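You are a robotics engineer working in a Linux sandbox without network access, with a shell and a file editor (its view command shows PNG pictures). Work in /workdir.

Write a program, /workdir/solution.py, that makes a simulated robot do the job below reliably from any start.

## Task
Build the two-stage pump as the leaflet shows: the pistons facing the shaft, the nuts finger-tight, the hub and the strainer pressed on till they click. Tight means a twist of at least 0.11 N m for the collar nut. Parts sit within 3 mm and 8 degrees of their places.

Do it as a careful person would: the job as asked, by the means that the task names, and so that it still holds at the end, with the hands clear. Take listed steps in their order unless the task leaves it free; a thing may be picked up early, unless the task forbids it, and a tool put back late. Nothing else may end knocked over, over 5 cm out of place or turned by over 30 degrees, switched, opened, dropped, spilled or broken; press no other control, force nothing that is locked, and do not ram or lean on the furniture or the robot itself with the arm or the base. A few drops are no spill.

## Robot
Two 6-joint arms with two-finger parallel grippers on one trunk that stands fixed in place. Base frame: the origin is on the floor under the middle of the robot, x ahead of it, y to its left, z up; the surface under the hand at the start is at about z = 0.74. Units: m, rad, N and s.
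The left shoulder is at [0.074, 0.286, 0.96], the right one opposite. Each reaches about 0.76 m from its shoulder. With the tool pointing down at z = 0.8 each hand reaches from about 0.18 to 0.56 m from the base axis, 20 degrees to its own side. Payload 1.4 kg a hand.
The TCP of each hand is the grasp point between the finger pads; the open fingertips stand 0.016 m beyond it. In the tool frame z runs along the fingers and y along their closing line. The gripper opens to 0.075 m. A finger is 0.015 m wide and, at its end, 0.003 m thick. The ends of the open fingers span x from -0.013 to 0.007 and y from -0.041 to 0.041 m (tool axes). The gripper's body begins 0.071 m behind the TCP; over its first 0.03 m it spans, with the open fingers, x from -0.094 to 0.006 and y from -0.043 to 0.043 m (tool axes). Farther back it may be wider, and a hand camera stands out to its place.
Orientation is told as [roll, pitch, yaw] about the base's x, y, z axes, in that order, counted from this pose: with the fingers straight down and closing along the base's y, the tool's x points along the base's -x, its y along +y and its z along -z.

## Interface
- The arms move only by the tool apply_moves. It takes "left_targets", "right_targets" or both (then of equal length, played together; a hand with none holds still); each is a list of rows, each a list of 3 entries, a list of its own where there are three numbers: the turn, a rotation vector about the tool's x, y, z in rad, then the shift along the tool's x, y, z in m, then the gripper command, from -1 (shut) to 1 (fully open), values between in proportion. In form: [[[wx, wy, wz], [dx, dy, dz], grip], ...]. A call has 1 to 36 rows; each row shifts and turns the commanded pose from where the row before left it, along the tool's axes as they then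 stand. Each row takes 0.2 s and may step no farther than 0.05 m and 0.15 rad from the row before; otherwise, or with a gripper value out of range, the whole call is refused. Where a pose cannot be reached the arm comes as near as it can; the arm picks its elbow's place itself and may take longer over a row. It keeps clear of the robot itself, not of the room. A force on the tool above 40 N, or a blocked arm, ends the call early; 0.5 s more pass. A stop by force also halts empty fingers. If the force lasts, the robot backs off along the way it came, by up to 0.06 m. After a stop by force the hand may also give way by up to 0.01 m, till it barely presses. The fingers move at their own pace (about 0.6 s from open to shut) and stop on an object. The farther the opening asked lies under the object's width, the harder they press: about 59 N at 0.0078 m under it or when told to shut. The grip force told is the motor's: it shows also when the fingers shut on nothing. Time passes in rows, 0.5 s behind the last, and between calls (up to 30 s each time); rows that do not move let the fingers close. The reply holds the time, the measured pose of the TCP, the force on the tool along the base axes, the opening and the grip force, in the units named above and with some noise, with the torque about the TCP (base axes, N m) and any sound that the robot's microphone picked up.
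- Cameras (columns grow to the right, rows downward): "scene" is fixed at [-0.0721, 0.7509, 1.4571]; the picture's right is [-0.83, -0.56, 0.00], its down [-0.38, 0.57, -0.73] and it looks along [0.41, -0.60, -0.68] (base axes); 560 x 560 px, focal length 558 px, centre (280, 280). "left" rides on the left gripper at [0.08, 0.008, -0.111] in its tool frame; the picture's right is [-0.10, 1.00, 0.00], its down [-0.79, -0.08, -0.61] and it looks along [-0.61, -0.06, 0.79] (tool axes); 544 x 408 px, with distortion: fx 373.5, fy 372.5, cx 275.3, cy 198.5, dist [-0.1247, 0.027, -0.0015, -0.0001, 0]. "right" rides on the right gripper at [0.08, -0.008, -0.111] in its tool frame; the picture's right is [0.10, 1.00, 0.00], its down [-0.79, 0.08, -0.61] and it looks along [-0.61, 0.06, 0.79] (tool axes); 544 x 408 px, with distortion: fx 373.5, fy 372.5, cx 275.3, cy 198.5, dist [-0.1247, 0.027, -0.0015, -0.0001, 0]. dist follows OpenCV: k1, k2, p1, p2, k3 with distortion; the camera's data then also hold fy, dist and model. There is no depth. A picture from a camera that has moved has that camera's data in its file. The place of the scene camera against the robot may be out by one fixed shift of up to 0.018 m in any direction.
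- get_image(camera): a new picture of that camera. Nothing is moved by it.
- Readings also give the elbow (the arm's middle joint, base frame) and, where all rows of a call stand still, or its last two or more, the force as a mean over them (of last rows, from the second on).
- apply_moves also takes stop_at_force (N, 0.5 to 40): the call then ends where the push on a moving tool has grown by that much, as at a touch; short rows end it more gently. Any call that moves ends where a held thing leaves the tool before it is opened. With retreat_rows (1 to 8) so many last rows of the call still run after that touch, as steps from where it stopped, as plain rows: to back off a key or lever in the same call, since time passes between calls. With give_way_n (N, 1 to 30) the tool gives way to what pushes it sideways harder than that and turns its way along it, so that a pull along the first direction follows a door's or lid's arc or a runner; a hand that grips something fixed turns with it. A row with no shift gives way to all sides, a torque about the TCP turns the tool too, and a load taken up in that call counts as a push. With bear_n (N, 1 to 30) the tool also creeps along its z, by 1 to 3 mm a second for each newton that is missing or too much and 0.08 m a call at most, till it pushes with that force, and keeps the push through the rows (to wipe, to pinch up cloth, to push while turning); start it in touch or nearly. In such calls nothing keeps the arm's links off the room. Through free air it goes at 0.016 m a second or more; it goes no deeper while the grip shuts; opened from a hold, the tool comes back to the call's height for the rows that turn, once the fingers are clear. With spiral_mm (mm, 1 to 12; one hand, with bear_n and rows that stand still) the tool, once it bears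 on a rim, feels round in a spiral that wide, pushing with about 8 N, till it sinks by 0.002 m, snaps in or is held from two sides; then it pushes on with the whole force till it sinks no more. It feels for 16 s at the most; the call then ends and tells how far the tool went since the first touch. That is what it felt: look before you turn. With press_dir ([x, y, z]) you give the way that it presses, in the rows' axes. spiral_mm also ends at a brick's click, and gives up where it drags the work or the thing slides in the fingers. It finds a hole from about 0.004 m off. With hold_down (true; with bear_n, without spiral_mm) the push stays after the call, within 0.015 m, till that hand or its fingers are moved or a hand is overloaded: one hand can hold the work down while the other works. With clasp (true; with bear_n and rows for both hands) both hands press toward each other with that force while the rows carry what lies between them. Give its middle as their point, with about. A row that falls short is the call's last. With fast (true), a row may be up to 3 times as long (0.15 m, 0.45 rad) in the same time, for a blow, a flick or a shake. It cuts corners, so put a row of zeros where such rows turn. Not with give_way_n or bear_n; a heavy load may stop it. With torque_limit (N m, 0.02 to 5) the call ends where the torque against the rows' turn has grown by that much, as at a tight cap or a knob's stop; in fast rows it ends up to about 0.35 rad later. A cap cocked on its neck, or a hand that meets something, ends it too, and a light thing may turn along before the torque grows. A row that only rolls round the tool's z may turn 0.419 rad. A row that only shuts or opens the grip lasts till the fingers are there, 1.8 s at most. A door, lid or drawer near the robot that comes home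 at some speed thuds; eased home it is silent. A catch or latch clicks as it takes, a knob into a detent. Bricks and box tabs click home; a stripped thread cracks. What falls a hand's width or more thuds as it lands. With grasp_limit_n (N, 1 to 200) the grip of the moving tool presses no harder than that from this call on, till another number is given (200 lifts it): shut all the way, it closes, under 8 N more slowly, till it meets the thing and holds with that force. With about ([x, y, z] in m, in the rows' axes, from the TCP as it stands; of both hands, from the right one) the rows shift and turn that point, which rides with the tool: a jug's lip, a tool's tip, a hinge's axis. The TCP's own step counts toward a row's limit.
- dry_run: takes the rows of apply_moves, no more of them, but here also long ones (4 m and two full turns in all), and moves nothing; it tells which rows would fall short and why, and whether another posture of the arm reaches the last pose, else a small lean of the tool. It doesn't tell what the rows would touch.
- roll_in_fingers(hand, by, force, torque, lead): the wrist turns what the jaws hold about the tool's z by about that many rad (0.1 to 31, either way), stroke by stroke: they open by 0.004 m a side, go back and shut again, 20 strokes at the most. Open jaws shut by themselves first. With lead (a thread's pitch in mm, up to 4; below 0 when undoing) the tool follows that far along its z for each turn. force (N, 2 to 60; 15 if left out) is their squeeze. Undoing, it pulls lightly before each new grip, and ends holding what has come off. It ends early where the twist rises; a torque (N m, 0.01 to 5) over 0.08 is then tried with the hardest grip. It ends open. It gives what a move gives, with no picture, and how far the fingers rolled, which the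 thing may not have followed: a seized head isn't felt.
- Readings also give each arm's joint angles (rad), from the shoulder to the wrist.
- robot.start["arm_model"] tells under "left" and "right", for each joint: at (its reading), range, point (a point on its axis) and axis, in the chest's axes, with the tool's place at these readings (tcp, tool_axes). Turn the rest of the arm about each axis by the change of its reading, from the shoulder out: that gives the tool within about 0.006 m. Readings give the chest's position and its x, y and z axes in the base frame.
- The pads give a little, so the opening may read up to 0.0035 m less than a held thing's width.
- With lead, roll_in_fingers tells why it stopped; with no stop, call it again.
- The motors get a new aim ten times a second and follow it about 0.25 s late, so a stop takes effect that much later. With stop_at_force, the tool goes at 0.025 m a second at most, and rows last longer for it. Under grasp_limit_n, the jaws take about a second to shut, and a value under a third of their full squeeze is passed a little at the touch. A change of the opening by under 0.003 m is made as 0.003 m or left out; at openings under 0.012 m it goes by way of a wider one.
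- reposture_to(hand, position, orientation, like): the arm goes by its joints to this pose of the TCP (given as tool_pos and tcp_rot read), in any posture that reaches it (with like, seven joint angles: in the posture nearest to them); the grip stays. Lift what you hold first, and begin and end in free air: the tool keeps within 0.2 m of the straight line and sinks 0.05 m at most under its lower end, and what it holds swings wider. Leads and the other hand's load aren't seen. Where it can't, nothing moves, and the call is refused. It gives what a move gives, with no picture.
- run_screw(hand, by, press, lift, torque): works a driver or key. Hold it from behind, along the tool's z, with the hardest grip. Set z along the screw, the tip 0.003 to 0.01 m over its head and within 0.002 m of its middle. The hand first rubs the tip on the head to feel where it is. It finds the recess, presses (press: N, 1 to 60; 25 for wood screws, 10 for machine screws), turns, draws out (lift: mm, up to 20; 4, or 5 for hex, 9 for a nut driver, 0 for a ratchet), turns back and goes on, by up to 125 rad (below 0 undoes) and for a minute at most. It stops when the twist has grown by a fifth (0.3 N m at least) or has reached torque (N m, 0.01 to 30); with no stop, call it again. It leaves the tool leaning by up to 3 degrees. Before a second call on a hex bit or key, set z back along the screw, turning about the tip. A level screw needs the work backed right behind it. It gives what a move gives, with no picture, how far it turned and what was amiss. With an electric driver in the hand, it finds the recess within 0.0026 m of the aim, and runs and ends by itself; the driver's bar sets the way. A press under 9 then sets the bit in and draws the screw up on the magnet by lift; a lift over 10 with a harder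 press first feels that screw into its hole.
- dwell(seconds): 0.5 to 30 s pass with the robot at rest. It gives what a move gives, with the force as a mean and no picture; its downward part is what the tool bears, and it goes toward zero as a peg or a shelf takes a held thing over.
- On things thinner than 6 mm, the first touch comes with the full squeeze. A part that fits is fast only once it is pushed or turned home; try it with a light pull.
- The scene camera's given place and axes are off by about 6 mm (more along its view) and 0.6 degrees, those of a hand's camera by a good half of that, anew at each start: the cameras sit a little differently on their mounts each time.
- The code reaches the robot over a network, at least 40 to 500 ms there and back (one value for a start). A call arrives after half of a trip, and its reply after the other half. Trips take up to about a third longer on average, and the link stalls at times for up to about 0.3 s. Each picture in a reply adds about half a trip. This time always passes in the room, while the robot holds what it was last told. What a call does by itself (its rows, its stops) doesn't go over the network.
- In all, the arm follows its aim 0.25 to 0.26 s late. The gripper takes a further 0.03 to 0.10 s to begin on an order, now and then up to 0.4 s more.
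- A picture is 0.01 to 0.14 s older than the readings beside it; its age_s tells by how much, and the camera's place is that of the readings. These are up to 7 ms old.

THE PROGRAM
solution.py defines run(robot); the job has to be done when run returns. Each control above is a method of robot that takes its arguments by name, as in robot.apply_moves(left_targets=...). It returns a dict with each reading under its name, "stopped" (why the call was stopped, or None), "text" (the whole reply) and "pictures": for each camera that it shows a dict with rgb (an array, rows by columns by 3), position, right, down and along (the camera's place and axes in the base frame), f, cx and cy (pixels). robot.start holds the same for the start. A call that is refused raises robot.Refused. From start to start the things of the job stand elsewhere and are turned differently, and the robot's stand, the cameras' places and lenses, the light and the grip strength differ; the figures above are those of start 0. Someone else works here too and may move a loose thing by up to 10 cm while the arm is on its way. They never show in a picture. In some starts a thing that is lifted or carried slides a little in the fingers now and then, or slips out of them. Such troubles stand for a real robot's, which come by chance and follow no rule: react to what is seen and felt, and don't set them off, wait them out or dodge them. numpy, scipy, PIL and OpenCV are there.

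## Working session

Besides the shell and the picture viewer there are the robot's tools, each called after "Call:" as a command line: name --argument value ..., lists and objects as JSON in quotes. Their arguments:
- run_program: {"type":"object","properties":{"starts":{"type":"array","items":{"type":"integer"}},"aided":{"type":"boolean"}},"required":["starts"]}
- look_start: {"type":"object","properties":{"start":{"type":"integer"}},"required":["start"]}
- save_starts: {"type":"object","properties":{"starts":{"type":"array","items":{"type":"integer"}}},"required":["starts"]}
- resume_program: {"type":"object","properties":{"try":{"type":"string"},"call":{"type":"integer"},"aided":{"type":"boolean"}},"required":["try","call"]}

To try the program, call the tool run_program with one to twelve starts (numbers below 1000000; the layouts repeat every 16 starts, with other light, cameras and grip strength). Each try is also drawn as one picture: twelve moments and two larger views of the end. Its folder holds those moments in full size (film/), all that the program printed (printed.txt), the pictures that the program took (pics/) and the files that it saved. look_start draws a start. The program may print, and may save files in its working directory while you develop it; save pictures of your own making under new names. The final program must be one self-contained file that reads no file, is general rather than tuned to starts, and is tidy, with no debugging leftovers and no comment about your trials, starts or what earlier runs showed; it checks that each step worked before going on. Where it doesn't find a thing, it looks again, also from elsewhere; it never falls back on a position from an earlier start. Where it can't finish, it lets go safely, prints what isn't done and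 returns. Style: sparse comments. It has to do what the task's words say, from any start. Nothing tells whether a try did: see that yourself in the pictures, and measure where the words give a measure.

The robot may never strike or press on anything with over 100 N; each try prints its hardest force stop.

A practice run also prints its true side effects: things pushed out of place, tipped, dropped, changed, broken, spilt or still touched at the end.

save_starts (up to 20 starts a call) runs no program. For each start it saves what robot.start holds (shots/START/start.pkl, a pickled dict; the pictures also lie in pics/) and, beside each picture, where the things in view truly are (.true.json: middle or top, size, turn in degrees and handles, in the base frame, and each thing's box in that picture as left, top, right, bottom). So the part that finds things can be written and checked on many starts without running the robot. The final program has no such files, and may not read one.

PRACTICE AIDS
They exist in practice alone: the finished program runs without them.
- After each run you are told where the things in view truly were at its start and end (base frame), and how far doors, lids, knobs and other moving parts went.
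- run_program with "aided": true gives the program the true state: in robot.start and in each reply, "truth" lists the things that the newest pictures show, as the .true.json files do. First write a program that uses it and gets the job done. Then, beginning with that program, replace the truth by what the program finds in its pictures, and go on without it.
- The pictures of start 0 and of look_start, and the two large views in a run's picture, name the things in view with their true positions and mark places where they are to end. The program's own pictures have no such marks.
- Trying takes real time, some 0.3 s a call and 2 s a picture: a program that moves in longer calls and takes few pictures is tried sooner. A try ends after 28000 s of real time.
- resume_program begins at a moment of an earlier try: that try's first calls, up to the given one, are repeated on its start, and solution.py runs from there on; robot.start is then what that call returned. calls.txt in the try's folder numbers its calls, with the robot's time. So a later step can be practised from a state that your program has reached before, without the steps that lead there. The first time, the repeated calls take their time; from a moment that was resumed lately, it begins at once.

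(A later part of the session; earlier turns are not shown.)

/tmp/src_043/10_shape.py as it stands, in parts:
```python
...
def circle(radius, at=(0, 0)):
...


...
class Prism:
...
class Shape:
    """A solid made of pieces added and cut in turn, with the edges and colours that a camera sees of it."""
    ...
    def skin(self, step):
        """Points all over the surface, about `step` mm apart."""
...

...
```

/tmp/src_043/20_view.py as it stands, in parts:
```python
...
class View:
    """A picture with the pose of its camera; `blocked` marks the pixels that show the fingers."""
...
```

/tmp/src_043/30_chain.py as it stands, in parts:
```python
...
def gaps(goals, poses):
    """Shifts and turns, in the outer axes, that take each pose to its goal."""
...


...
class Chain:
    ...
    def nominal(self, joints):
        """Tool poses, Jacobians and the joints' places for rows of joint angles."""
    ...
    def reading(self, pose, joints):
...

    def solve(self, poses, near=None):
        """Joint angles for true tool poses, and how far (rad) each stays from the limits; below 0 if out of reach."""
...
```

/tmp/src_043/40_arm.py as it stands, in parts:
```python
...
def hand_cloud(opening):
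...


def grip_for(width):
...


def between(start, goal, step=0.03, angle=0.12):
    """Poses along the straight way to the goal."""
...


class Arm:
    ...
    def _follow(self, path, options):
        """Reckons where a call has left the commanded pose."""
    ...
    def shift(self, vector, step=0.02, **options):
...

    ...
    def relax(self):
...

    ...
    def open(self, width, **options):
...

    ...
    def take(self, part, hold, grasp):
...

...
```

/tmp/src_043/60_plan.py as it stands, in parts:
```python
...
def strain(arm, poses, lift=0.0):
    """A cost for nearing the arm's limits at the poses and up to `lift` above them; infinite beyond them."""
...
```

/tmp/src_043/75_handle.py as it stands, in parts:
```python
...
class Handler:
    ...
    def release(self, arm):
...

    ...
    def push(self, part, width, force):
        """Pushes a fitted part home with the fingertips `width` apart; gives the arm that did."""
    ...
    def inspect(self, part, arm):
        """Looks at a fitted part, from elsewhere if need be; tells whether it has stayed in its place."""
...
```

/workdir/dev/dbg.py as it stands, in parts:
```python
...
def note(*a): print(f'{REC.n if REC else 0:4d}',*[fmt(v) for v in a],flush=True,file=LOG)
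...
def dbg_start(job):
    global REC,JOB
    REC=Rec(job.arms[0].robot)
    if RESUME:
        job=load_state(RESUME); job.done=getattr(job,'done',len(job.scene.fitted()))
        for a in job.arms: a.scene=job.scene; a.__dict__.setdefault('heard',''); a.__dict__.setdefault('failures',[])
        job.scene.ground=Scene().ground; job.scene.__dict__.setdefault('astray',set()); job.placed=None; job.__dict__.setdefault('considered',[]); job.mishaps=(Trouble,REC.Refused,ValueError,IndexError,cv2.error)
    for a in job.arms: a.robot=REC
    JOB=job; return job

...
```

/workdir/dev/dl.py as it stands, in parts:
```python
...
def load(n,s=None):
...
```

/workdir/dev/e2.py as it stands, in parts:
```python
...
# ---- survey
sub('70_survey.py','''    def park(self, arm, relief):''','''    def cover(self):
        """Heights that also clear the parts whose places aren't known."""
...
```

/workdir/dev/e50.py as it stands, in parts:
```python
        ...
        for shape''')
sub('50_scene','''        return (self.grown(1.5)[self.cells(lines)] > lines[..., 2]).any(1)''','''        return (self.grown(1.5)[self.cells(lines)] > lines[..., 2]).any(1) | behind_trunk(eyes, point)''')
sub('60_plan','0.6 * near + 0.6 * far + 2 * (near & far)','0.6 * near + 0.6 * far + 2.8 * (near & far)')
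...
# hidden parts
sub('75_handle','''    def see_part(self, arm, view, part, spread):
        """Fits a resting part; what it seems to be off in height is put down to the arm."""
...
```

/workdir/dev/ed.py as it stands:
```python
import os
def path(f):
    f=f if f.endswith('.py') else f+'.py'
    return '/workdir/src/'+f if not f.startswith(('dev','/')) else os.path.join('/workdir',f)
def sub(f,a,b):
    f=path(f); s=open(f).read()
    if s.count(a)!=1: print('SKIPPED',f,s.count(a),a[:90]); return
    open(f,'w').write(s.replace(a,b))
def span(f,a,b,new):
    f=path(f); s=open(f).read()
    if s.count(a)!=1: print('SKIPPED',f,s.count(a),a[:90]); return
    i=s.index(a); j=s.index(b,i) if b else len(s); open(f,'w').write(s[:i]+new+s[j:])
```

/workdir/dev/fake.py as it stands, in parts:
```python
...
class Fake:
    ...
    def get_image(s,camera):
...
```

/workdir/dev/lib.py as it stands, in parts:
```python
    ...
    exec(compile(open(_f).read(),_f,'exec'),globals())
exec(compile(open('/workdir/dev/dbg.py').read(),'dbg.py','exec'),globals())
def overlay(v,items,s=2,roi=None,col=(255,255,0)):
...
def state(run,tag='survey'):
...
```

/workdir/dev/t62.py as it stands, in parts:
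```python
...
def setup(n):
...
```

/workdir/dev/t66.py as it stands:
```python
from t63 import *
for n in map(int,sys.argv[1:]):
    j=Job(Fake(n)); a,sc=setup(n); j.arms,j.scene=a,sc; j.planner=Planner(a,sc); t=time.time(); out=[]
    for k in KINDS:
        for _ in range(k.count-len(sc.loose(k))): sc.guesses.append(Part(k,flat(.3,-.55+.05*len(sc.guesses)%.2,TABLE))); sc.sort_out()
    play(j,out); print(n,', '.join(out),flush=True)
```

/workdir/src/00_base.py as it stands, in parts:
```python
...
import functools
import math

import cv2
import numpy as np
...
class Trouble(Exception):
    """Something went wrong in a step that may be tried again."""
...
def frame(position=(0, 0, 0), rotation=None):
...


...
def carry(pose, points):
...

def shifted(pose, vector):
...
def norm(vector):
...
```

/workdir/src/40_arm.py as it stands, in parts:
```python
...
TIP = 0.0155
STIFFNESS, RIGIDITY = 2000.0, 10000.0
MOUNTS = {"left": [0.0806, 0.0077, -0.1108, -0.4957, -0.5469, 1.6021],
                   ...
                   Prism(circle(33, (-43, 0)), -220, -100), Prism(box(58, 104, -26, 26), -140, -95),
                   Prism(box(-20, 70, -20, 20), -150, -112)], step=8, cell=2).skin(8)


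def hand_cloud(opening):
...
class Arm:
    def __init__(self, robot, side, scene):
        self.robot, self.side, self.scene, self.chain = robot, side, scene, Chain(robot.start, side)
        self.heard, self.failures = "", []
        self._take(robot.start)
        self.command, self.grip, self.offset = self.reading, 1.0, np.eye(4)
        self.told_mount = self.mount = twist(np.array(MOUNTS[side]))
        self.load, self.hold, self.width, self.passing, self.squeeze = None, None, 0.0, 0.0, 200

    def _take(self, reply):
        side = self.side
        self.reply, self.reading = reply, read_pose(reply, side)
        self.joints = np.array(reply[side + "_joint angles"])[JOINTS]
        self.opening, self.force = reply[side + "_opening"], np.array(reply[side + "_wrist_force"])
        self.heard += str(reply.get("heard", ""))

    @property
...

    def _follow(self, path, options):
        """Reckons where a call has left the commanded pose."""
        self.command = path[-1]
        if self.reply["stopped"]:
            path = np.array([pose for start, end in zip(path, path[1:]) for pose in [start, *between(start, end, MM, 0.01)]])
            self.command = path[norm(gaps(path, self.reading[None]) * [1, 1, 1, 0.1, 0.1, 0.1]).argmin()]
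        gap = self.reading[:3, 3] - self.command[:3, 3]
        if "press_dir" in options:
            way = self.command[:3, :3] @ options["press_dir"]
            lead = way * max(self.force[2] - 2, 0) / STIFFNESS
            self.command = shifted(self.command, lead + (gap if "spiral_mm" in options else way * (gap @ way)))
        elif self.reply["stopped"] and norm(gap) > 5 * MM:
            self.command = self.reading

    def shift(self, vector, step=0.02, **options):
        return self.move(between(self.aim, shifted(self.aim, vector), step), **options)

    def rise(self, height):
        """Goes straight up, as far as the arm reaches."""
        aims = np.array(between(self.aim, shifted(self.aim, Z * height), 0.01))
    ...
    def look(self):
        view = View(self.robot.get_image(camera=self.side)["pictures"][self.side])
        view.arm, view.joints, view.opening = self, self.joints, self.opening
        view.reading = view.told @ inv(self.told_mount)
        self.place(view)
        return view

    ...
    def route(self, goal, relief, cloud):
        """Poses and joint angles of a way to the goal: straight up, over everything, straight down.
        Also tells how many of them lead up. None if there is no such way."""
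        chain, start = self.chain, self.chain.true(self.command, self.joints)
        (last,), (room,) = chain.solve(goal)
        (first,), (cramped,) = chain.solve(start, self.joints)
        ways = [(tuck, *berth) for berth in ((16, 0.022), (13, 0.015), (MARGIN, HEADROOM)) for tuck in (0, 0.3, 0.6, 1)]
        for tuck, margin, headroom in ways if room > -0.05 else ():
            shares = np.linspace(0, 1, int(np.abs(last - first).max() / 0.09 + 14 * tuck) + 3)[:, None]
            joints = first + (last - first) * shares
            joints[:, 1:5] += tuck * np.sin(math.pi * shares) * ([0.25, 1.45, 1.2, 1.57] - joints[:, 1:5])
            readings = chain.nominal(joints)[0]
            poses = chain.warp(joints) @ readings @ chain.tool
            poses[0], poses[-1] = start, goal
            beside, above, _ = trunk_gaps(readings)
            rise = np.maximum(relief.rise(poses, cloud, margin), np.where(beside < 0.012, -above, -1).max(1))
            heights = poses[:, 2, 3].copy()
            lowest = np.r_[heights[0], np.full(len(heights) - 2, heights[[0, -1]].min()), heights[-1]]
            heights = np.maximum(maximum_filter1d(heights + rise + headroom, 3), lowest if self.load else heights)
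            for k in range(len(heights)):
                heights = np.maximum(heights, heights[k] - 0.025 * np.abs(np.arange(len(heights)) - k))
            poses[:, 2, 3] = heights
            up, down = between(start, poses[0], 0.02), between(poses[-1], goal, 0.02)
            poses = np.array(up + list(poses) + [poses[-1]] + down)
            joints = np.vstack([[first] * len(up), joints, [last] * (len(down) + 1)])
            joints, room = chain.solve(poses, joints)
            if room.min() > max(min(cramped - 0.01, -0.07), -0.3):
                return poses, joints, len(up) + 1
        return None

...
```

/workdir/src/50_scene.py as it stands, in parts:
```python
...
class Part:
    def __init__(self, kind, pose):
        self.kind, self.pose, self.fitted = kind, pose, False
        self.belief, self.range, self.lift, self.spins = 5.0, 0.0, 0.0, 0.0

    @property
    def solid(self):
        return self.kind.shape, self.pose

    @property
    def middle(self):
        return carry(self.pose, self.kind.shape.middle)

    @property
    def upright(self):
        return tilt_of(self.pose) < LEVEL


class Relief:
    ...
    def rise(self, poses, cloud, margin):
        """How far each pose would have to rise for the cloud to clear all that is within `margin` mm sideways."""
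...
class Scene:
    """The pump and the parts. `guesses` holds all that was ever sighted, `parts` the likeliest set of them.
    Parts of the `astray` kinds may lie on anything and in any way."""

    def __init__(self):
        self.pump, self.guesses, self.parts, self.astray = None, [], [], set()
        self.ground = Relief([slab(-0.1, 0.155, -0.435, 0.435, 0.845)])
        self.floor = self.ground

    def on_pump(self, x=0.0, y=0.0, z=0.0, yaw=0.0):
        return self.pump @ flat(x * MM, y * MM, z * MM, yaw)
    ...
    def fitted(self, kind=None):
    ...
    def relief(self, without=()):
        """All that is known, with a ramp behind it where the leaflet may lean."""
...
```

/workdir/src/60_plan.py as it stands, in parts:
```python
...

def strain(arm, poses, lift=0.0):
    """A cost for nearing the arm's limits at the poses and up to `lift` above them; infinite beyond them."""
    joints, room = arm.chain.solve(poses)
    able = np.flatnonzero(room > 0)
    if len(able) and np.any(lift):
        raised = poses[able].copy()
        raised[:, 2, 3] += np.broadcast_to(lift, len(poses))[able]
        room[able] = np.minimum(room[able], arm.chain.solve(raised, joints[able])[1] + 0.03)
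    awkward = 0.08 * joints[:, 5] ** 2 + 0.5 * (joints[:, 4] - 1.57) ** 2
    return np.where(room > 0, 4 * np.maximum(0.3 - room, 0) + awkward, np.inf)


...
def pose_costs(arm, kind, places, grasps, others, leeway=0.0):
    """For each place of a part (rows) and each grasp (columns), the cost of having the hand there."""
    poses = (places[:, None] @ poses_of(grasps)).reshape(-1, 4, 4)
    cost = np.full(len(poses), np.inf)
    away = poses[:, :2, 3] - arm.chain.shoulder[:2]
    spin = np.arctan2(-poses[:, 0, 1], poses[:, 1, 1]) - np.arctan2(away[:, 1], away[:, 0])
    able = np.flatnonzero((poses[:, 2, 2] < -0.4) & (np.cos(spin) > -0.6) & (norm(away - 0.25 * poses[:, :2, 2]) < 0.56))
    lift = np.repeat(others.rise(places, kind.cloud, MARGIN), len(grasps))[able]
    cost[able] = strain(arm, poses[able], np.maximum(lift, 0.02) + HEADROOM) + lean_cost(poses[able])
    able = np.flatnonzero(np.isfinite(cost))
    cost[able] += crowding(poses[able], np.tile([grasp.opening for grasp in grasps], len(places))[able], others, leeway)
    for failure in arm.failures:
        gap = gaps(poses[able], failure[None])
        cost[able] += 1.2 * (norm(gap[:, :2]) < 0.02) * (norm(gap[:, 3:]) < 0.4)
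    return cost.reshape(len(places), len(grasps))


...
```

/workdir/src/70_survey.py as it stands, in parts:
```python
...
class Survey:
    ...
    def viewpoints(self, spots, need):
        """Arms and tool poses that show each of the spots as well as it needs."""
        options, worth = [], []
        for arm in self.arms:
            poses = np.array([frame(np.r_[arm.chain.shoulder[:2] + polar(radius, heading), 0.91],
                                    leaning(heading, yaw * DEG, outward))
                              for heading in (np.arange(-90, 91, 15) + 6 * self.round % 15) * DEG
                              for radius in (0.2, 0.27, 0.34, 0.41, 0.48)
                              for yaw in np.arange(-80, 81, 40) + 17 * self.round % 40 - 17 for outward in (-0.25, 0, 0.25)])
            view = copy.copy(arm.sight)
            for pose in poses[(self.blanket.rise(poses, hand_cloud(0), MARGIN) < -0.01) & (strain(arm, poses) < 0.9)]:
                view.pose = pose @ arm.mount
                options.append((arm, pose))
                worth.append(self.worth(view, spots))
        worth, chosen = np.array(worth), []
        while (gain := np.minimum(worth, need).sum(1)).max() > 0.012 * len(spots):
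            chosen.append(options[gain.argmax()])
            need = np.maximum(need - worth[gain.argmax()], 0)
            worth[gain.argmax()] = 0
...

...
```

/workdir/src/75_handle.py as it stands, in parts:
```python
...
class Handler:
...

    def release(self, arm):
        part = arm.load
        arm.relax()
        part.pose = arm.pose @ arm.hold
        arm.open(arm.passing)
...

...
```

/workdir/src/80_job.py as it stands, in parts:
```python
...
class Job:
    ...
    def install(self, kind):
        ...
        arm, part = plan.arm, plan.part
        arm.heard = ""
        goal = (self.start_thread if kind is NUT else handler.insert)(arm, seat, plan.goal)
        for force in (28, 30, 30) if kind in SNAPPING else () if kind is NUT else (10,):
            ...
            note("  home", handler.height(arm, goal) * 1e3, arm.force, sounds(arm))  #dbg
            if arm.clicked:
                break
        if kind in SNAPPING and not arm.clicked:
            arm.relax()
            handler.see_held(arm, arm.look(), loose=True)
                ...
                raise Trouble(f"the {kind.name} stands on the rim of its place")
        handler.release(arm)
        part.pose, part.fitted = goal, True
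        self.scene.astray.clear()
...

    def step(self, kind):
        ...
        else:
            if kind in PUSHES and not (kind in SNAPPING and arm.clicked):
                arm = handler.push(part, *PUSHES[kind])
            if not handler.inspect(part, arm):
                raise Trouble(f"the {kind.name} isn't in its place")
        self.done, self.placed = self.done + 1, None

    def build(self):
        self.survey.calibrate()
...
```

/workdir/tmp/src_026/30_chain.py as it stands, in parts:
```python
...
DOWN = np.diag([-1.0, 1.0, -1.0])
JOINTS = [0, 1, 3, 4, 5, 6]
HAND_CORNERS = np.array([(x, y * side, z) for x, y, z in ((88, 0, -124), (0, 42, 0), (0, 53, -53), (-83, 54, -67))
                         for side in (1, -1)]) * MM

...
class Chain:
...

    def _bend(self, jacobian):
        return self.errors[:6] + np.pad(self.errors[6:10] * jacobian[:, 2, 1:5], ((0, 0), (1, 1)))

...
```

```bash
cd /workdir && cp -r src /tmp/src_045 && cat > /tmp/e.py <<'E'
from ed import *
# bookkeeping
span('40_arm','    def _follow(self, path, options):','    def shift(self','''    def _follow(self, path, options):
        """Reckons where a call has left the commanded pose."""
        self.command, stopped = path[-1], self.reply["stopped"] or ""
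        if "measured one" in stopped:
            self.command = self.reading
            return
        if stopped:
            path = np.array([pose for start, end in zip(path, path[1:]) for pose in [start, *between(start, end, MM, 0.01)]])
            self.command = path[norm(gaps(path, self.reading[None]) * [1, 1, 1, 0.1, 0.1, 0.1]).argmin()]
        gap = self.reading[:3, 3] - self.command[:3, 3]
        if "press_dir" in options:
            way = self.command[:3, :3] @ options["press_dir"]
            bent = gap + LEVER * (self.command[:3, 2] - self.reading[:3, 2])
            lead = way * max(self.force[2] - 2, 0) / STIFFNESS
            self.command = shifted(self.command, lead + (bent if "spiral_mm" in options else way * (gap @ way)))
        elif stopped and norm(gap) > 5 * MM:
            self.command = self.reading

''')
sub('40_arm','STIFFNESS, RIGIDITY = 2000.0, 10000.0','STIFFNESS, RIGIDITY, LEVER = 2000.0, 10000.0, 0.24')
# clicks
sub('40_arm','        self.heard, self.failures = "", []\n','        self.failures = []\n')
sub('40_arm','        self.heard += str(reply.get("heard", ""))\n','''        for sound in re.findall("snap|click|pop", str(reply.get("heard", ""))):
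            self.scene.clicked = sound != "pop"
''')
sub('40_arm','''    @property
    def clicked(self):
        return "snap" in self.heard or "click" in self.heard

''','')
sub('00_base','import math\n','import math\nimport re\n')
sub('50_scene','''    Parts of the `astray` kinds may lie on anything and in any way."""''','''    Parts of the `astray` kinds may lie on anything and in any way. `clicked` tells that a snap fit was heard to take."""''')
sub('50_scene','self.pump, self.guesses, self.parts, self.astray = None, [], [], set()','self.pump, self.guesses, self.parts, self.astray, self.clicked = None, [], [], set(), False')
sub('80_job','        arm.heard = ""\n','        self.scene.clicked = False\n')
sub('80_job','            if arm.clicked:\n','            if self.scene.clicked:\n')
sub('80_job','        if kind in SNAPPING and not arm.clicked:\n','        if kind in SNAPPING and not self.scene.clicked:\n')
sub('80_job','not (kind in SNAPPING and arm.clicked)','not (kind in SNAPPING and self.scene.clicked)')
sub('80_job','        handler.release(arm)\n','        handler.release(arm, kind in SNAPPING and self.scene.clicked)\n')
sub('75_handle','''    def release(self, arm):
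        part = arm.load
        arm.relax()
''','''    def release(self, arm, fast=False):
        """A part that sits fast is let go as the push ends, so that the hand can't lever it out."""
        part = arm.load
        arm.grip = grip_for(arm.passing) if fast else arm.grip
        arm.relax()
''')
# wrist motor
sub('30_chain','''    def _bend(self, jacobian):''','''    def wrists(self, poses, joints):
        """For each tool pose, the frame of the link that the last joint turns against."""
        back = np.tile(frame(WRIST), (len(poses), 1, 1))
        back[:, :3, :3] = Rotation.from_rotvec(-Z * joints[:, 5:] * (self.axes[5] @ self.home[:3, 2])).as_matrix()
        return poses @ back

    def _bend(self, jacobian):''')
sub('30_chain','JOINTS = [0, 1, 3, 4, 5, 6]\n','JOINTS = [0, 1, 3, 4, 5, 6]\nWRIST = np.array([-43, 0, -166]) * MM\n')
sub('40_arm','''step=8, cell=2).skin(8)
''','''step=8, cell=2).skin(8)
MOTOR_SKIN = carry(frame(rotation=rot(-Y * 90 * DEG)), Shape([Prism(circle(32), 36, 94)], step=8, cell=2).skin(8))
''')
sub('40_arm','''            rise = np.maximum(relief.rise(poses, cloud, margin), np.where(beside < 0.012, -above, -1).max(1))
''','''            rise = np.max([relief.rise(poses, cloud, margin), relief.rise(chain.wrists(poses, joints), MOTOR_SKIN, margin),
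                           np.where(beside < 0.012, -above, -1).max(1)], 0)
''')
span('60_plan','def strain(arm, poses, lift=0.0):','    if len(able) and np.any(lift):','''def strain(arm, poses, relief, lift=0.0):
    """A cost for nearing the arm's limits at the poses and up to `lift` above them; infinite beyond them,
    and where the wrist's motor would touch something."""
    joints, room = arm.chain.solve(poses)
    room[relief.rise(arm.chain.wrists(poses, joints), MOTOR_SKIN, 6) > -4 * MM] = -1
    able = np.flatnonzero(room > 0)
''')
sub('60_plan','strain(arm, poses[able], np.maximum(lift, 0.02) + HEADROOM)','strain(arm, poses[able], others, np.maximum(lift, 0.02) + HEADROOM)')
sub('70_survey','''            for pose in poses[(self.blanket.rise(poses, hand_cloud(0), MARGIN) < -0.01) & (strain(arm, poses) < 0.9)]:
''','''            poses = poses[self.blanket.rise(poses, hand_cloud(0), MARGIN) < -0.01]
            for pose in poses[strain(arm, poses, self.blanket) < 0.9]:
''')
sub('dev/dbg.py',"a.__dict__.setdefault('heard',''); ","")
sub('dev/dbg.py',"job.scene.__dict__.setdefault('astray',set());","job.scene.__dict__.setdefault('astray',set()); job.scene.__dict__.setdefault('clicked',False);")
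E
cd dev; PYTHONPATH=. python /tmp/e.py; cd ..; ./mk dbg; cat dev/lib.py | head -30; grep -n "def skin" -A12 src/10_shape.py
```

```text
2931 lines
import glob,sys,os,time
sys.path.insert(0,'/workdir/dev')
from dl import *
for _f in sorted(glob.glob('/workdir/src/*.py')):
    exec(compile(open(_f).read(),_f,'exec'),globals())
exec(compile(open('/workdir/dev/dbg.py').read(),'dbg.py','exec'),globals())
def overlay(v,items,s=2,roi=None,col=(255,255,0)):
    im=cv2.resize(v.rgb,None,fx=s,fy=s,interpolation=cv2.INTER_CUBIC)
    for it in items:
        _,_,px,n,w=v.edges(it[0],it[1],it[2] if len(it)>2 else ())
        for u in px:
            q=np.round((u+0.5)*s-0.5).astype(int)
            if s>=4: cv2.circle(im,tuple(int(a) for a in q),1,col,-1)
            else: im[max(q[1],0):q[1]+1+(s>2),max(q[0],0):q[0]+1+(s>2)]=col
    if roi is not None:
        c,r=roi; c=np.round(np.array(c)*s).astype(int); r=int(r*s); im=np.pad(im,((r,r),(r,r),(0,0)))[max(c[1],0):max(c[1],0)+2*r,max(c[0],0):max(c[0],0)+2*r]
    return im[::-1,::-1]
def state(run,tag='survey'):
    global REC
    class R: n=0
    REC=R(); job=load_state(glob.glob(f'/workdir/runs/{run}*/state_{tag}.pkl')[0]); REC=None
    job.scene.__dict__.setdefault('astray',set())
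    for a in job.arms: a.offset=np.eye(4); a.scene=job.scene
    for v in job.survey.views: v.arm.place(v)
    return job
def score_scene(sc,truth,verbose=True):
    TP=truth_parts([t for t in truth if t['name']!='gear board']); pairs=[]
    for q in TP:
        c=[(norm((p.middle-q.middle)[:2]),i) for i,p in enumerate(sc.parts) if p.kind is q.kind]
        if c and min(c)[0]<.04: pairs.append((q,sc.parts[min(c)[1]]))
178:    def skin(self, step):
179-        """Points all over the surface, about `step` mm apart."""
180-        cells = np.argwhere(self.voxels & ~binary_erosion(self.voxels))
181-        points = np.vstack([self.points, (cells - 0.5) * self.cell + self.low])
182-        boxes = ((points - self.low) / (step * MM)).astype(int) @ [1, 1000, 1000000]
183-        return points[np.unique(boxes, return_index=True)[1]]
184-
185-    def holds(self, points):
186-        cell = np.clip((points - self.low) / self.cell + 1, 0, np.array(self.voxels.shape) - 1).astype(np.int32)
187-        return self.voxels[cell[..., 0], cell[..., 1], cell[..., 2]]
188-
189-    def envelops(self, points):
190-        return (points @ self.bounds[:, :3].T + self.bounds[:, 3] < -MM).all(1)
```

```bash
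cd /workdir && cat > dev/t70.py <<'E'
from t63 import *
j=Job(Fake(0)); print(len(MOTOR_SKIN),MOTOR_SKIN.min(0),MOTOR_SKIN.max(0))
for a in j.arms:
    c=a.chain; q=np.array([[.3,.7,1.3,.9,1.57,0],[.3,.7,1.3,.9,1.2,1.0],[-.3,.5,1.1,.5,1.9,-1.4]])
    P,J,pts=c.nominal(q); W=c.wrists(P,q)
    for k in range(3):
        ax=J[k,3:,4]; print(a.side,'axis4',ax.round(3),'-x of wrist',(-W[k,:3,0]).round(3),'off axis',(norm(np.cross(W[k,:3,3]-pts[k,4],ax))*1e3).round(1),(norm(np.cross(W[k,:3,3]-pts[k,5],J[k,3:,5]))*1e3).round(1))
E
cd dev; python t70.py; cd ..; time python dev/t66.py $(seq 0 15) > /tmp/real_new.txt; diff /tmp/real_after.txt /tmp/real_new.txt | cut -c1-250
```

```text
302 [-0.09 -0.03 -0.03] [-0.04  0.03  0.03]
left axis4 [ 0.93 -0.29  0.24] -x of wrist [ 0.93 -0.29  0.24] off axis 0.3 1.0
left axis4 [ 0.93 -0.29  0.24] -x of wrist [ 0.93 -0.29  0.24] off axis 0.8 1.0
left axis4 [0.48 0.15 0.86] -x of wrist [0.48 0.15 0.86] off axis 1.1 1.0
right axis4 [-0.93 -0.29 -0.24] -x of wrist [0.93 0.29 0.24] off axis 0.3 1.0
right axis4 [-0.93 -0.29 -0.24] -x of wrist [0.93 0.29 0.24] off axis 0.9 1.0
right axis4 [-0.48  0.15 -0.86] -x of wrist [ 0.48 -0.15  0.86] off axis 1.1 1.0
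1,16d0
< 0 nut 5.0r40, spi 8.8l38w6>1.5l14
< 1 
< 2 
< 3 EARLY piston element 6.7r-26/-7w39>
< 4 str 4.8r0/20>0.1l7
< 5 ele 2.4r0>0.2r0, ele 3.5r-12>0.5r14
< 6 ele 3.8r0>1.6l25, ele 3.1r0>0.7l14, str 9.1l40>0.1l7
< 7 EARLY collar nut 9.2r24/-20w14>, spi 9.3l38w6>2.1r20
< 8 EARLY eccentric bearing 7.1l-12/-33D[-37. 139.]w0>, EARLY eccentric bearing 3.9l25>, EARLY collar nut 9.8l26w14>, car 6.2l0/-33D[-125.  -72.]w0>0.4l14, nut 2.6r0>0.5l7, bea 3.4r20>0.4l14, spa 3.1r0>0.7l14, spi 5.5l40
< 9 ele 2.4r0>0.1l0, nut 6.1r26w14>0.4l7, str 9.4r39/10>0.1l7
< 10 ele 3.0r0>0.8l14, nut 8.3r0/27w14>0.7l14
< 11 sha 9.6r34>0.1l7
< 12 gea 7.7r-12/-27>0.4r14, sha 18.4l4~90>8.9r34>0.9r20, bea 4.6r14w13>0.9r20
< 13 spa 4.3r33
< 14 
< 15 gea 4.7l40, sha 18.9r4~98>9.3l34>0.4r14, ele 3.1r0>0.9r14, nut 6.3r-14w14>0.8r14Traceback (most recent call last):
  File "/workdir/dev/t66.py", line 6, in <module>
    play(j,out); print(n,', '.join(out),flush=True)
    ~~~~^^^^^^^
  File "/workdir/dev/t63.py", line 47, in play
    q=loose[0]; s+='NONE%s rel%s t%d'%(q.middle.round(3),((q.middle-sc.pump[:3,3])*1e3).round(),tilt_of(q.pose)/DEG); q.pose=seat.goals[0]; q.fitted=True; sc.sort_out(); break
      ~~~~~^^^
IndexError: list index out of range

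real	0m1.659s
user	0m2.866s
sys	0m0.122s
```

```bash
cd /workdir && cat dev/t63.py; python dev/t66.py 1 2 | cut -c1-300
```

```text
from t62 import *
def desc(p,seat):
    g=p.part.pose@p.grasp.pose
    return '%s%.1f%s%d%s'%('' if p.part.kind is seat.kind else '('+p.part.kind.name+')',p.cost,p.arm.side[0],round(math.asin(-g[2,0])/DEG),'/%d'%round(math.asin(g[2,1])/DEG) if abs(g[2,1])>.05 else '')+('D%s'%((p.goal-p.part.pose)[:2,3]*1e3).round() if not p.grasp.width else '')+('w%d'%(p.grasp.width*1e3) if p.grasp.width!=p.part.kind.grips[0].width else '')+('' if p.final else '>' if tilt_of(p.goal)<.1 else '~%d>'%(tilt_of(p.goal)/DEG))
if not os.path.exists('/tmp/pool.pkl'):
    pool={}
    for n in range(16):
        a,sc=setup(n)
        for p in sc.parts: pool.setdefault(p.kind.name if p.kind in(PLATE,CARRIER,BOARD) else 'small',[]).append(p.middle[:2])
    pickle.dump(pool,open('/tmp/pool.pkl','wb'))
POOL=pickle.load(open('/tmp/pool.pkl','rb'))
def mkjob(seed):
    R=np.random.RandomState(seed); n=R.randint(16); r=Fake(n); j=Job(r); sc=j.scene
    m=R.randint(16); sc.pump=flat(P[m][0,3],P[m][1,3]+R.uniform(-.01,.01),TABLE)
    sc.guesses=[Part(BOARD,sc.on_pump(0,190,0))]; sc.sort_out()
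    for kind in [PLATE,CARRIER]+[k for k in STEPS if k not in(PLATE,CARRIER)]:
        for t in range(3000):
            pl=POOL.get(kind.name,POOL['small']); xy=pl[R.randint(len(pl))]+R.normal(0,.012,2)
            if not(.19<xy[0]<.68): continue
            rest=kind.rests[1 if kind.usual>1 and R.rand()<.2 else 0]
            pose=flat(*xy,TABLE,R.uniform(0,6.28))@rest
            if any(norm(o.middle[:2]-xy)<o.kind.radius+kind.radius+.022 for o in sc.parts if o.kind is not BOARD): continue
            fl=sc.floor; cloud=carry(pose,kind.cloud); h=fl.grown(1.5)[fl.cells(cloud)]
            if h.max()-h.min()>.002 or h.max()>TABLE+.022: continue
            pose=shifted(pose,Z*(h.max()-TABLE)); q=Part(kind,pose)
            if tilt_of(pose)>.5 and any(norm(cloud[:,:2]-o.middle[:2]).min()<o.kind.radius+.015 for o in sc.parts if o.kind is not BOARD): continue
            sc.guesses.append(q); sc.sort_out(); break
    sc.patch=ConvexHull(np.vstack([carry(p,s.hull)[:,:2] for s,p in sc.solids()])).equations
    return j
def play(j,out):
    sc,pl=j.scene,j.planner
    def early(q):
        seat=j.seat(q.kind)
        for _ in range(4):
            p=pl.choose(seat,[q],False)
            if not p: out.append('EARLY none '+q.kind.name+str(q.middle.round(2))); return
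            out.append('EARLY '+q.kind.name+' '+desc(p,seat)); p.part.pose=p.goal; sc.sort_out()
            if p.part is q and q.upright and p.grasp.width: return
    for q in list(sc.loose()):
        if pl.shut_in(q): early(q)
    for kind in STEPS:
        seat=j.seat(kind); s=kind.name.split()[-1][:3]+' '
        for _ in range(6):
            loose=sc.loose(kind); way=[q for q in loose if sc.by_pump(q,.07)]
            p=pl.choose(seat,way or loose)
            if not p:
                q=loose[0]; s+='NONE%s rel%s t%d'%(q.middle.round(3),((q.middle-sc.pump[:3,3])*1e3).round(),tilt_of(q.pose)/DEG); q.pose=seat.goals[0]; q.fitted=True; sc.sort_out(); break
            s+=desc(p,seat); p.part.pose=p.goal; p.part.fitted=p.final; sc.sort_out()
            if p.final: break
        else: s+='LOOP'; p.part.pose=seat.goals[0]; p.part.fitted=True; sc.sort_out()
        if '>' in s or 'NONE' in s or p.cost>4: out.append(s)
if __name__=='__main__':
  for n in map(int,sys.argv[1:]):
    j=mkjob(n); t=time.time(); out=[]; play(j,out)
    print(n,'%.0fs'%(time.time()-t),j.scene.pump[:2,3].round(2),', '.join(out),flush=True)Traceback (most recent call last):
  File "/workdir/dev/t66.py", line 6, in <module>
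    play(j,out); print(n,', '.join(out),flush=True)
    ~~~~^^^^^^^
  File "/workdir/dev/t63.py", line 47, in play
    q=loose[0]; s+='NONE%s rel%s t%d'%(q.middle.round(3),((q.middle-sc.pump[:3,3])*1e3).round(),tilt_of(q.pose)/DEG); q.pose=seat.goals[0]; q.fitted=True; sc.sort_out(); break
      ~~~~~^^^
IndexError: list index out of range
```

```bash
cd /workdir && cat dev/t62.py | head -40; cd dev; python - <<'E'
from t63 import *
a,sc=setup(1); print([p.kind.name for p in sc.parts])
E
```

```text
from fake import *
import json
P=pickle.load(open('/workdir/tmp/pumps.pkl','rb'))
def setup(n):
    r=Fake(n); sc=Scene(); arms=[Arm(r,s,sc) for s in('left','right')]; sc.pump=flat(*P[n][:2,3],TABLE); O=sc.on_pump
    T={(t['name'],tuple(t['centre'])):t for f in glob.glob(f'../shots/{n}/pics/*.true.json') for t in json.load(open(f))['things']}
    sc.guesses=truth_parts([t for t in T.values() if t['name']!='gear board'])+[Part(BOARD,O(0,190,0))]; sc.sort_out()
    sc.patch=ConvexHull(np.vstack([carry(p,s.hull)[:,:2] for s,p in sc.solids()])).equations
    return arms,sc
def draw(sc,im,o=(0,0),s=300):
    px=lambda p:np.c_[o[0]+(0.65-p[:,1])*s,o[1]+(0.75-p[:,0])*s].round().astype(np.int32)
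    cv2.polylines(im,[px(np.array([[.155,-.435],[.155,.435]]))],0,(0,0,0))
    cv2.fillConvexPoly(im,cv2.convexHull(px(carry(sc.pump,HOUSING.hull))),(200,200,200))
    for p in sorted(sc.parts,key=lambda p:p.middle[2]):
        c=np.random.RandomState(KINDS.index(p.kind)).randint(0,220,3).tolist()
        cv2.fillConvexPoly(im,cv2.convexHull(px(carry(p.pose,p.kind.shape.hull))),c)
if __name__=='__main__':
    im=np.full((4*210,4*390,3),255,np.uint8)
    for n in range(16):
        a,sc=setup(n); o=(n%4*390,n//4*210); draw(sc,im,o); cv2.putText(im,str(n),(o[0]+5,o[1]+20),0,.6,(0,0,0))
        cv2.rectangle(im,o,(o[0]+390,o[1]+210),(0,0,0))
    cv2.imwrite('../tmp/v.png',im)
['drive shaft', 'idler gear', 'port plate', 'eccentric bearing', 'piston element', 'piston element', 'piston element', 'bearing carrier', 'shaft bearing', 'bronze spacer', 'drive spider', 'collar nut', 'collar nut', 'collar nut', 'coupling hub', 'suction strainer', 'gear board']
```

```bash
cd /workdir/dev && time (python t66.py $(seq 0 7) > /tmp/r1.txt & python t66.py $(seq 8 15) > /tmp/r2.txt; wait); cat /tmp/r1.txt /tmp/r2.txt > /tmp/real_new.txt; diff /tmp/real_after.txt /tmp/real_new.txt | cut -c1-280
```

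```text
12c12
< 11 sha 9.6r34>0.1l7
---
> 11 sha 9.6r40>0.3r7
real	1m48.667s
user	3m20.907s
sys	0m0.710s
```

```bash
cd /workdir && for r in 043_start66 042_start61 041_start50; do ls -d runs/*${r#*_} ; done; for f in runs/04[0-3]*/mycalls.txt; do c=$(grep -c "leant on" $f); [ $c -gt 0 ] && echo $f $c && grep "leant on" $f | cut -c1-20 | tr '\n' ';' && echo; done; grep -n "^ *[0-9]* [a-z]* [a-z]* \(left\|right\) \|STATE" runs/043_start66/log.txt | cut -c1-140 | tail -22
```

```text
runs/043_start66
runs/045_start66
runs/042_start61
runs/044_start61
runs/042_start50
runs/042_start50/mycalls.txt 4
582 apply_moves righ;583 apply_moves righ;584 apply_moves righ;585 apply_moves righ;
runs/042_start61/mycalls.txt 7
162 apply_moves righ;163 apply_moves righ;164 apply_moves righ;165 apply_moves righ;166 apply_moves righ;167 apply_moves righ;168 apply_moves righ;
runs/043_start66/mycalls.txt 10
586 apply_moves righ;588 apply_moves righ;589 apply_moves righ;590 apply_moves righ;591 apply_moves righ;592 apply_moves righ;593 apply_moves righ;594 apply_moves righ;595 apply_moves righ;596 apply_moves righ;
198: 332 STATE 7 real 1201 s sim 753
199: 332 bearing carrier left 0.925 True tool [19.6 -0.0] [0.560 0.459 0.750] 43
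214: 362 STATE 8 real 1265 s sim 797
215: 362 collar nut left 1.38 True tool [19.6 0.0] [0.355 -0.010 0.748] 13
218: 364 collar nut left 1.31 True tool [19.6 0.0] [0.359 -0.012 0.748] 13
250: 416 STATE 9 real 1451 s sim 926
251: 416 collar nut right 0.722 True tool [13.9 0.0] [0.490 -0.334 0.748] 13
291: 481 STATE 10 real 1596 s sim 1.06e+03
292: 481 collar nut left 3.25 True tool [27.8 0.0] [0.263 -0.269 0.748] 13
294: 483 collar nut right 3.3 True tool [-23.3 0.0] [0.272 -0.270 0.748] 13
361: 596 collar nut left 1.24 True tool [19.6 -0.0] [0.385 -0.136 0.748] 13
392: 655 STATE 11 real 1994 s sim 1.4e+03
393: 655 shaft bearing right 2.15 True tool [27.8 0.0] [0.592 -0.038 0.745] 35
416: 695 STATE 12 real 2093 s sim 1.47e+03
417: 695 bronze spacer right 1.82 True tool [24.2 -0.0] [0.512 -0.126 0.745] 24
438: 726 STATE 13 real 2175 s sim 1.51e+03
439: 726 coupling hub right 1.54 True tool [24.2 0.0] [0.376 -0.261 0.753] 40
458: 755 STATE 14 real 2252 s sim 1.57e+03
459: 755 suction strainer left 0.154 True tool [-0.000 0.000] [0.247 0.309 0.766] 35
474: 785 STATE 15 real 2291 s sim 1.62e+03
475: 785 drive spider right 2.59 True tool [24.2 0.0] [0.526 -0.214 0.746] 40
503: 825 STATE 16 real 2357 s sim 1.69e+03
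```

```bash
cd /workdir && sed -n 292,362p runs/043_start66/log.txt | grep -v "  pump\|  held\|  part" | cut -c1-170 | head -50; grep "^58[4-9] \|^59[0-6] " runs/043_start66/mycalls.txt | sed -E 's/apply_moves //; s/cpu [0-9.]+ wall [0-9.]+ //; s/.press_dir.: \[[^]]*\]//' | cut -c1-230
```

```text
 481 collar nut left 3.25 True tool [27.8 0.0] [0.263 -0.269 0.748] 13
 483   seen coupling hub collar nut [9.2 -1.4 -0.0 -0.0 0.0 -48.3]
 483 collar nut right 3.3 True tool [-23.3 0.0] [0.272 -0.270 0.748] 13
 486   seen collar nut [-6.0 -1.9 0.0 -0.0 -0.0 -59.5]
 492   closed 12.2 13 0 [-1.8 -0.6 -0.6 2.4 -2.1 -1.7] [1.200 -0.300 -0.500]
 496   align [-1.2 1.4 5.3 1.9 -6.7 10.5]
 502   align [-0.5 0.4 -0.3 2.0 5.4 2.1]
 507   press 6.98 [-1.8 0.5 -6.4 0.5 19.3 -1.1] [0.6 1.5 5.4] 
 509   tug 1.28 [-0.700 1.500 -0.200] 12.2
 510   tug 1.74 [-1.6 -1.3 0.2] 12.2
 511   tug 3.94 [0.2 0.5 -2.4] 12.2
 515   align [-0.2 0.9 -0.1 0.4 2.1 -3.6]
 520   align [-1.0 -0.5 2.8 0.2 1.8 -4.4]
 525   align [-0.103 1.221 -0.811 0.246 -0.455 0.838]
 529   align [-0.6 0.5 -0.5 -1.9 -0.5 -0.1]
 534   press 8.15 [-1.7 3.5 -7.7 9.9 20.0 2.8] [-1.2 -2.0 4.1] 
 535   press 8.35 [-2.3 3.8 -7.7 10.5 26.9 4.9] [-0.7 1.0 6.5] 
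 536   spiral 6.93 [-5.9 3.3 11.1] the right tool went since the first touch: [0.0001, 0.0001, -0.0006]
 538   slid 6.81 [-3.1 1.2 -6.2 8.4 25.2 3.9] [-3.1 -0.6 5.9]
 540   tug 0.918 [-0.5 3.1 1.2] 12
 541   tug 1.01 [-1.3 -0.4 -1.6] 12
 542   tug 2.57 [0.300 0.600 -1.400] 12
 543   tug 6.64 [-2.1 -3.6 0.2] 12
 547   align [0.1 1.1 4.1 6.6 2.7 3.4]
 549   align [0.6 -0.4 0.7 -0.6 -9.1 1.9]
 554   press 8.57 [-1.4 3.4 -8.1 10.4 25.6 8.2] [-0.3 0.5 4.3] 
 555   press 8.71 [-2.0 3.5 -8.2 11.1 32.6 8.3] [-2.0 -0.3 4.9] 
 556   spiral 7.56 [-1.5 -3.4 8.0] the right tool went since the first touch: [0.0, 0.0002, 0.0]
 557   press 8.03 [-2.3 3.5 -7.4 4.8 85.2 27.7] [-1.0 0.2 6.5] 
 560   align [-1.8 3.5 1.1 5.4 137.2 35.2]
 565   align [4.3 -1.2 2.3 -0.4 -17.6 -4.1]
 570   align [1.5 -0.1 0.3 -3.4 -6.0 -0.6]
 575   press 7.81 [-1.7 -0.1 -7.2 0.6 24.1 -7.0] [0.2 3.3 6.2] 
 576   press 7.64 [-1.8 0.0 -6.9 1.2 27.0 -6.8] [-1.0 3.3 7.3] 
 577   spiral 6.12 [-4.3 0.4 6.6] the right tool went since the first touch: [0.0, -0.0001, -0.0008]
 579   slid 5.99 [-2.0 0.4 -5.5 -5.2 44.9 -12.6] [-1.3 0.7 4.5]
 581   tug 0.831 [1.7 3.2 0.0] 12.2
 582   tug 1.94 [0.700 1.000 -1.500] 12.2
 583   tug 4.7 [-2.2 -2.5 -0.2] 12.2
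 585 TROUBLE the nut doesn't take the thread 
 593   down 7.3
 596 collar nut left 1.24 True tool [19.6 -0.0] [0.385 -0.136 0.748] 13
 599   seen coupling hub shaft bearing drive spider collar nut bronze spacer [1.9 -0.5 0.0 -0.0 -0.0 -183.4]
584 right rows 1 {} sim 1.0 | [0.4526, 0.0765, 0.866] [-0.4, 0.4, -0.8] [0.01, -0.02, 0.05] op 0.0122 |  
585 get_image  rows 0 {'camera': 'right'} sim 0.0 | None None None op None |  
586 right rows 21 {} sim 6.3 | [0.3652, -0.1607, 0.7778] [-1.7, -1.0, 2.7] [-0.03, 0.0, 0.01] op 0.012 |  ['the right forearm leant on something, up to 8 N']
587 get_image  rows 0 {'camera': 'right'} sim 0.0 | None None None op None |  
588 right rows 1 {} sim 1.9 | [0.3722, -0.1546, 0.7735] [-2.0, -0.5, 1.7] [0.01, 0.0, -0.01] op 0.012 |  ['the right forearm leant on something, up to 15 N']
589 right rows 1 {} sim 1.0 | [0.3732, -0.1528, 0.7725] [-0.2, 0.3, 1.7] [0.04, -0.05, 0.02] op 0.012 |  ['the right forearm leant on something, up to 8 N']
590 right rows 1 {} sim 1.0 | [0.3728, -0.1527, 0.7722] [-0.5, -0.6, 2.4] [0.03, -0.06, 0.0] op 0.012 |  ['the right forearm leant on something, up to 9 N']
591 right rows 1 {} sim 1.1 | [0.3732, -0.1524, 0.7717] [1.5, 0.2, 1.6] [0.05, -0.1, -0.04] op 0.012 |  ['the right forearm leant on something, up to 11 N']
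592 right rows 1 {} sim 0.9 | [0.3732, -0.1523, 0.7711] [1.9, 0.3, 2.3] [0.11, -0.13, -0.03] op 0.012 |  ['the right forearm leant on something, up to 11 N']
593 right rows 8 {'bear_n': 4, } sim 2.5 | [0.3726, -0.153, 0.7721] [-0.2, -2.2, 3.6] [0.09, -0.1, -0.04] op 0.012 |  ['the right forearm leant on something, up to 15 N']
594 right rows 1 {} sim 0.9 | [0.3745, -0.1521, 0.7696] [-0.2, 1.3, 2.5] [0.12, -0.07, -0.04] op 0.012 |  ['the right forearm leant on something, up to 15 N']
595 right rows 1 {} sim 1.2 | [0.3747, -0.152, 0.7694] [2.2, 0.9, 1.6] [0.08, -0.04, -0.01] op 0.0199 |  ['the right forearm leant on something, up to 5 N']
596 right rows 2 {} sim 1.2 | [0.3703, -0.1562, 0.7894] [0.7, 1.2, -0.7] [0.01, 0.01, 0.0] op 0.0199 |  ['the right forearm leant on something, up to 5 N']
```

```bash
cd /workdir/dev && cat > t71.py <<'E'
from lib import *
for run,tag,calls,side in (('043_start66','10',(587,),1),('042_start61','3',(161,163,165),1),('042_start50','10',(581,583),1)):
    log=[l for l in open(glob.glob(f'/workdir/runs/{run}/log.txt')[0]) if 'STATE' in l]
    tag=[l.split()[2] for l in log if int(l.split()[0])<=calls[0]][-1]
    j=state(run,tag); rel=j.scene.relief()
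    for f in sorted(glob.glob(f'/workdir/runs/{run}/v/*.pkl')):
        n=int(os.path.basename(f)[:4])
        if calls[0]-3<=n<=calls[-1]+3:
            d=pickle.load(open(f,'rb')); a=[x for x in j.arms if x.side==d['side']][0]; P=d['tool'][None]; q,room=a.chain.solve(P)
            print(run,n,d['side'],P[0,:3,3].round(3),'motor rise',(rel.rise(a.chain.wrists(P,q),MOTOR_SKIN,1.5)*1e3).round(1),(rel.rise(a.chain.wrists(P,q),MOTOR_SKIN,6)*1e3).round(1))
E
python t71.py | uniq
```

```text
043_start66 585 right [0.45 0.1  0.87] motor rise [-222.] [-221.5]
043_start66 587 right [ 0.38 -0.14  0.77] motor rise [2.1] [3.1]
042_start61 159 right [ 0.25 -0.02  0.77] motor rise [-178.6] [-178.6]
042_start61 161 right [0.28 0.01 0.83] motor rise [-21.8] [-21.8]
042_start50 578 right [0.45 0.11 0.87] motor rise [-227.7] [-225.4]
042_start50 580 right [ 0.38 -0.14  0.77] motor rise [-7.] [-7.]
```

```bash
cd /workdir && cat > dev/drv_push.py <<'E'
def dbg_build(self):
    part=self.scene.fitted(STRAINER)[0]
    arm=self.handler.push(part,*PUSHES[STRAINER]); note("clicked",self.scene.clicked)
    note(self.handler.inspect(part,arm))
Job.build=dbg_build
E
./mk dbg drv_push -r 043_start67:15; ls runs/043_start67 | head -40
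```

```text
043_start67 [' 720 STATE 15 real 2234 s sim 1.74e+03\n']
2938 lines
calls.txt
film
film.png
log.txt
mycalls.txt
pics
printed.txt
solution.py
state_1.pkl
state_10.pkl
state_11.pkl
state_12.pkl
state_13.pkl
state_14.pkl
state_15.pkl
state_16.pkl
state_2.pkl
state_3.pkl
state_4.pkl
state_5.pkl
state_6.pkl
state_7.pkl
state_8.pkl
state_9.pkl
state_cal.pkl
state_survey.pkl
v
```

Call:
resume_program --try "043_start67" --call 720

```text
start 67: the program ran to its end; ended at 1762 s after 11 calls; force stops 0; side effects: none; picture: runs/046_start67/film.png
truly, at the start (base frame, m): drive shaft middle [0.639, 0.323, 0.79], turned 78.0 degrees; idler gear middle [0.186, -0.061, 0.761], turned -23.0 degrees; port plate middle [0.373, 0.344, 0.749], turned -51.0 degrees; eccentric bearing middle [0.382, -0.162, 0.747], turned 130.0 degrees; piston element middle [0.37, -0.463, 0.753], turned -179.0 degrees; piston element middle [0.305, -0.138, 0.753], turned 104.0 degrees; piston element middle [0.2, 0.045, 0.753], turned 90.0 degrees; bearing carrier middle [0.22, 0.134, 0.749], turned 0.0 degrees; shaft bearing middle [0.374, 0.117, 0.745], turned -73.0 degrees; bronze spacer middle [0.46, -0.268, 0.745], turned -102.0 degrees; drive spider middle [0.465, -0.364, 0.745], turned 89.0 degrees; collar nut middle [0.288, -0.217, 0.748], turned -60.0 degrees; collar nut middle [0.572, -0.147, 0.748], turned 90.0 degrees; collar nut middle [0.231, -0.129, 0.748], turned -88.0 degrees; coupling hub middle [0.522, -0.062, 0.752], turned 102.0 degrees; suction strainer middle [0.636, 0.2, 0.766], turned 101.0 degrees
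truly, at the end (base frame, m): drive shaft middle [0.4, 0.0, 0.811], turned 36.0 degrees; port plate middle [0.4, 0.0, 0.793], turned -90.0 degrees; piston element middle [0.363, -0.022, 0.805], turned -150.0 degrees; piston element middle [0.4, 0.042, 0.805], turned 91.0 degrees; bearing carrier middle [0.399, 0.011, 0.828], turned -90.0 degrees; shaft bearing middle [0.4, 0.0, 0.832], turned -33.0 degrees; drive spider middle [0.465, -0.364, 0.745], turned 89.0 degrees; collar nut middle [0.441, -0.024, 0.834], turned 113.0 degrees; collar nut middle [0.4, 0.047, 0.834], turned 22.0 degrees; collar nut middle [0.359, -0.024, 0.834], turned -152.0 degrees; coupling hub middle [0.4, 0.0, 0.861], turned 118.0 degrees; suction strainer middle [0.312, 0.0, 0.799], turned 64.0 degrees; gear board middle [0.39, 0.19, 0.75], turned -90.0 degrees
The pump is built.
```

```bash
cd /workdir && cat runs/046_start67/log.txt | cut -c1-200; grep -v get_image runs/046_start67/mycalls.txt | paste - - | sed -E 's/apply_moves //; s/cpu [0-9.]+ wall [0-9.]+ //; s/.press_dir.: \[[^]]*\]//' | cut -c1-200
```

```text
 722   pump 0.577 672 [0.6 -0.3 0.1 -1.0 3.3 1.6] [0.3 0.3 0.2 2.1 2.7 2.2]
 726   pushed -1.91 [-0.6 1.1 27.1] heard: snap
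 728 clicked True
 730   pump 0.546 624 [-0.2 -0.5 -0.2 0.1 -5.1 1.1] [0.3 0.3 0.2 2.0 3.1 2.2]
 730   fitted suction strainer 0.689 209 [-0.3 0.0 -0.2 -5.6 -16.1 -0.0] [-87.9 -0.1 33.1 -2.7 -1.8 -523.6]
 730 True
721 left rows 13 {} sim 4.0 | [0.3115, 0.0063, 0.8613] [1.6, -0.4, 0.6] [0.02, 0.0, -0.03] op 0.012 |  	      lead [3.9 -6.3 -5.5 1.7 0.8 2.3]
723 left rows 2 {} sim 2.1 | [0.3148, 0.001, 0.8564] [-1.9, 1.9, 0.1] [-0.01, 0.02, -0.05] op 0.012 |  	      lead [3.6 -4.9 -3.6 1.6 0.2 -0.9]
724 left rows 1 {} sim 1.1 | [0.3174, -0.001, 0.8559] [-1.1, 2.8, -0.6] [0.02, 0.03, 0.02] op 0.012 |  	      lead [2.3 -3.9 -3.3 4.2 3.6 -4.9]
725 left rows 1 {} sim 1.2 | [0.3172, -0.0012, 0.8561] [1.1, -0.3, 0.0] [0.0, -0.02, -0.07] op 0.012 |  	      lead [1.8 -3.3 -3.4 5.7 5.7 -7.5]
726 left rows 8 {'bear_n': 30, } sim 2.5 | [0.3143, 0.0016, 0.8393] [-0.6, 1.1, 27.1] [0.01, 0.07, -0.03] op 0.012 |  ['heard: snap']	      lead [4.5 -5.8 -12.6 0.1 -0.5 -6.5]
727 left rows 1 {} sim 1.1 | [0.3159, 0.0009, 0.8429] [1.5, -3.0, 7.9] [-0.01, 0.0, 0.03] op 0.012 |  	      lead [-1.6 0.7 -0.9 19.2 19.1 -1.1]
728 left rows 1 {} sim 1.2 | [0.3121, 0.0055, 0.8535] [-0.3, -1.3, -0.7] [-0.04, -0.03, 0.02] op 0.012 |  	      lead [2.3 -3.6 3.6 -1.2 0.5 -1.4]
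729 left rows 6 {} sim 2.1 | [0.3112, 0.0065, 0.8572] [0.7, 0.2, 0.4] [0.03, 0.01, 0.0] op 0.0749 |  	      lead [2.8 -4.2 -0.0 1.0 1.2 -2.8]
731 left rows 27 {} sim 7.2 | [0.2124, 0.5213, 0.9567] [0.4, 1.7, 0.5] [0.03, 0.0, 0.0] op 0.0749 |  	      lead [2.1 -3.1 2.5 -4.6 1.9 -8.5]
```

```bash
cd /workdir && cat > /tmp/e.py <<'E'
from ed import *
sub('40_arm','''        for sound in re.findall("snap|click|pop", str(reply.get("heard", ""))):
            self.scene.clicked = sound != "pop"
''','''        self._listen(reply)

    def _listen(self, reply):
        for sound in re.findall("snap|click|pop", str(reply.get("heard", ""))):
            self.scene.clicked = sound != "pop"
''')
sub('40_arm','''        view = View(self.robot.get_image(camera=self.side)["pictures"][self.side])
''','''        reply = self.robot.get_image(camera=self.side)
        self._listen(reply)
        view = View(reply["pictures"][self.side])
''')
sub('80_job','''                raise Trouble(f"the {kind.name} isn't in its place")
''','''                raise Trouble(f"the {kind.name} isn't in its place")
            if kind in SNAPPING and not self.scene.clicked:
                raise Trouble(f"the {kind.name} hasn't clicked")
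''')
E
cd dev; PYTHONPATH=. python /tmp/e.py; cd ..; ./mk dbg; cat runs/04[0-3]*/mycalls.txt | grep -o "heard: [a-z ,]*" | sort | uniq -c
```

```text
2938 lines
      1 heard: pop
     46 heard: snap
      1 heard: thud
```

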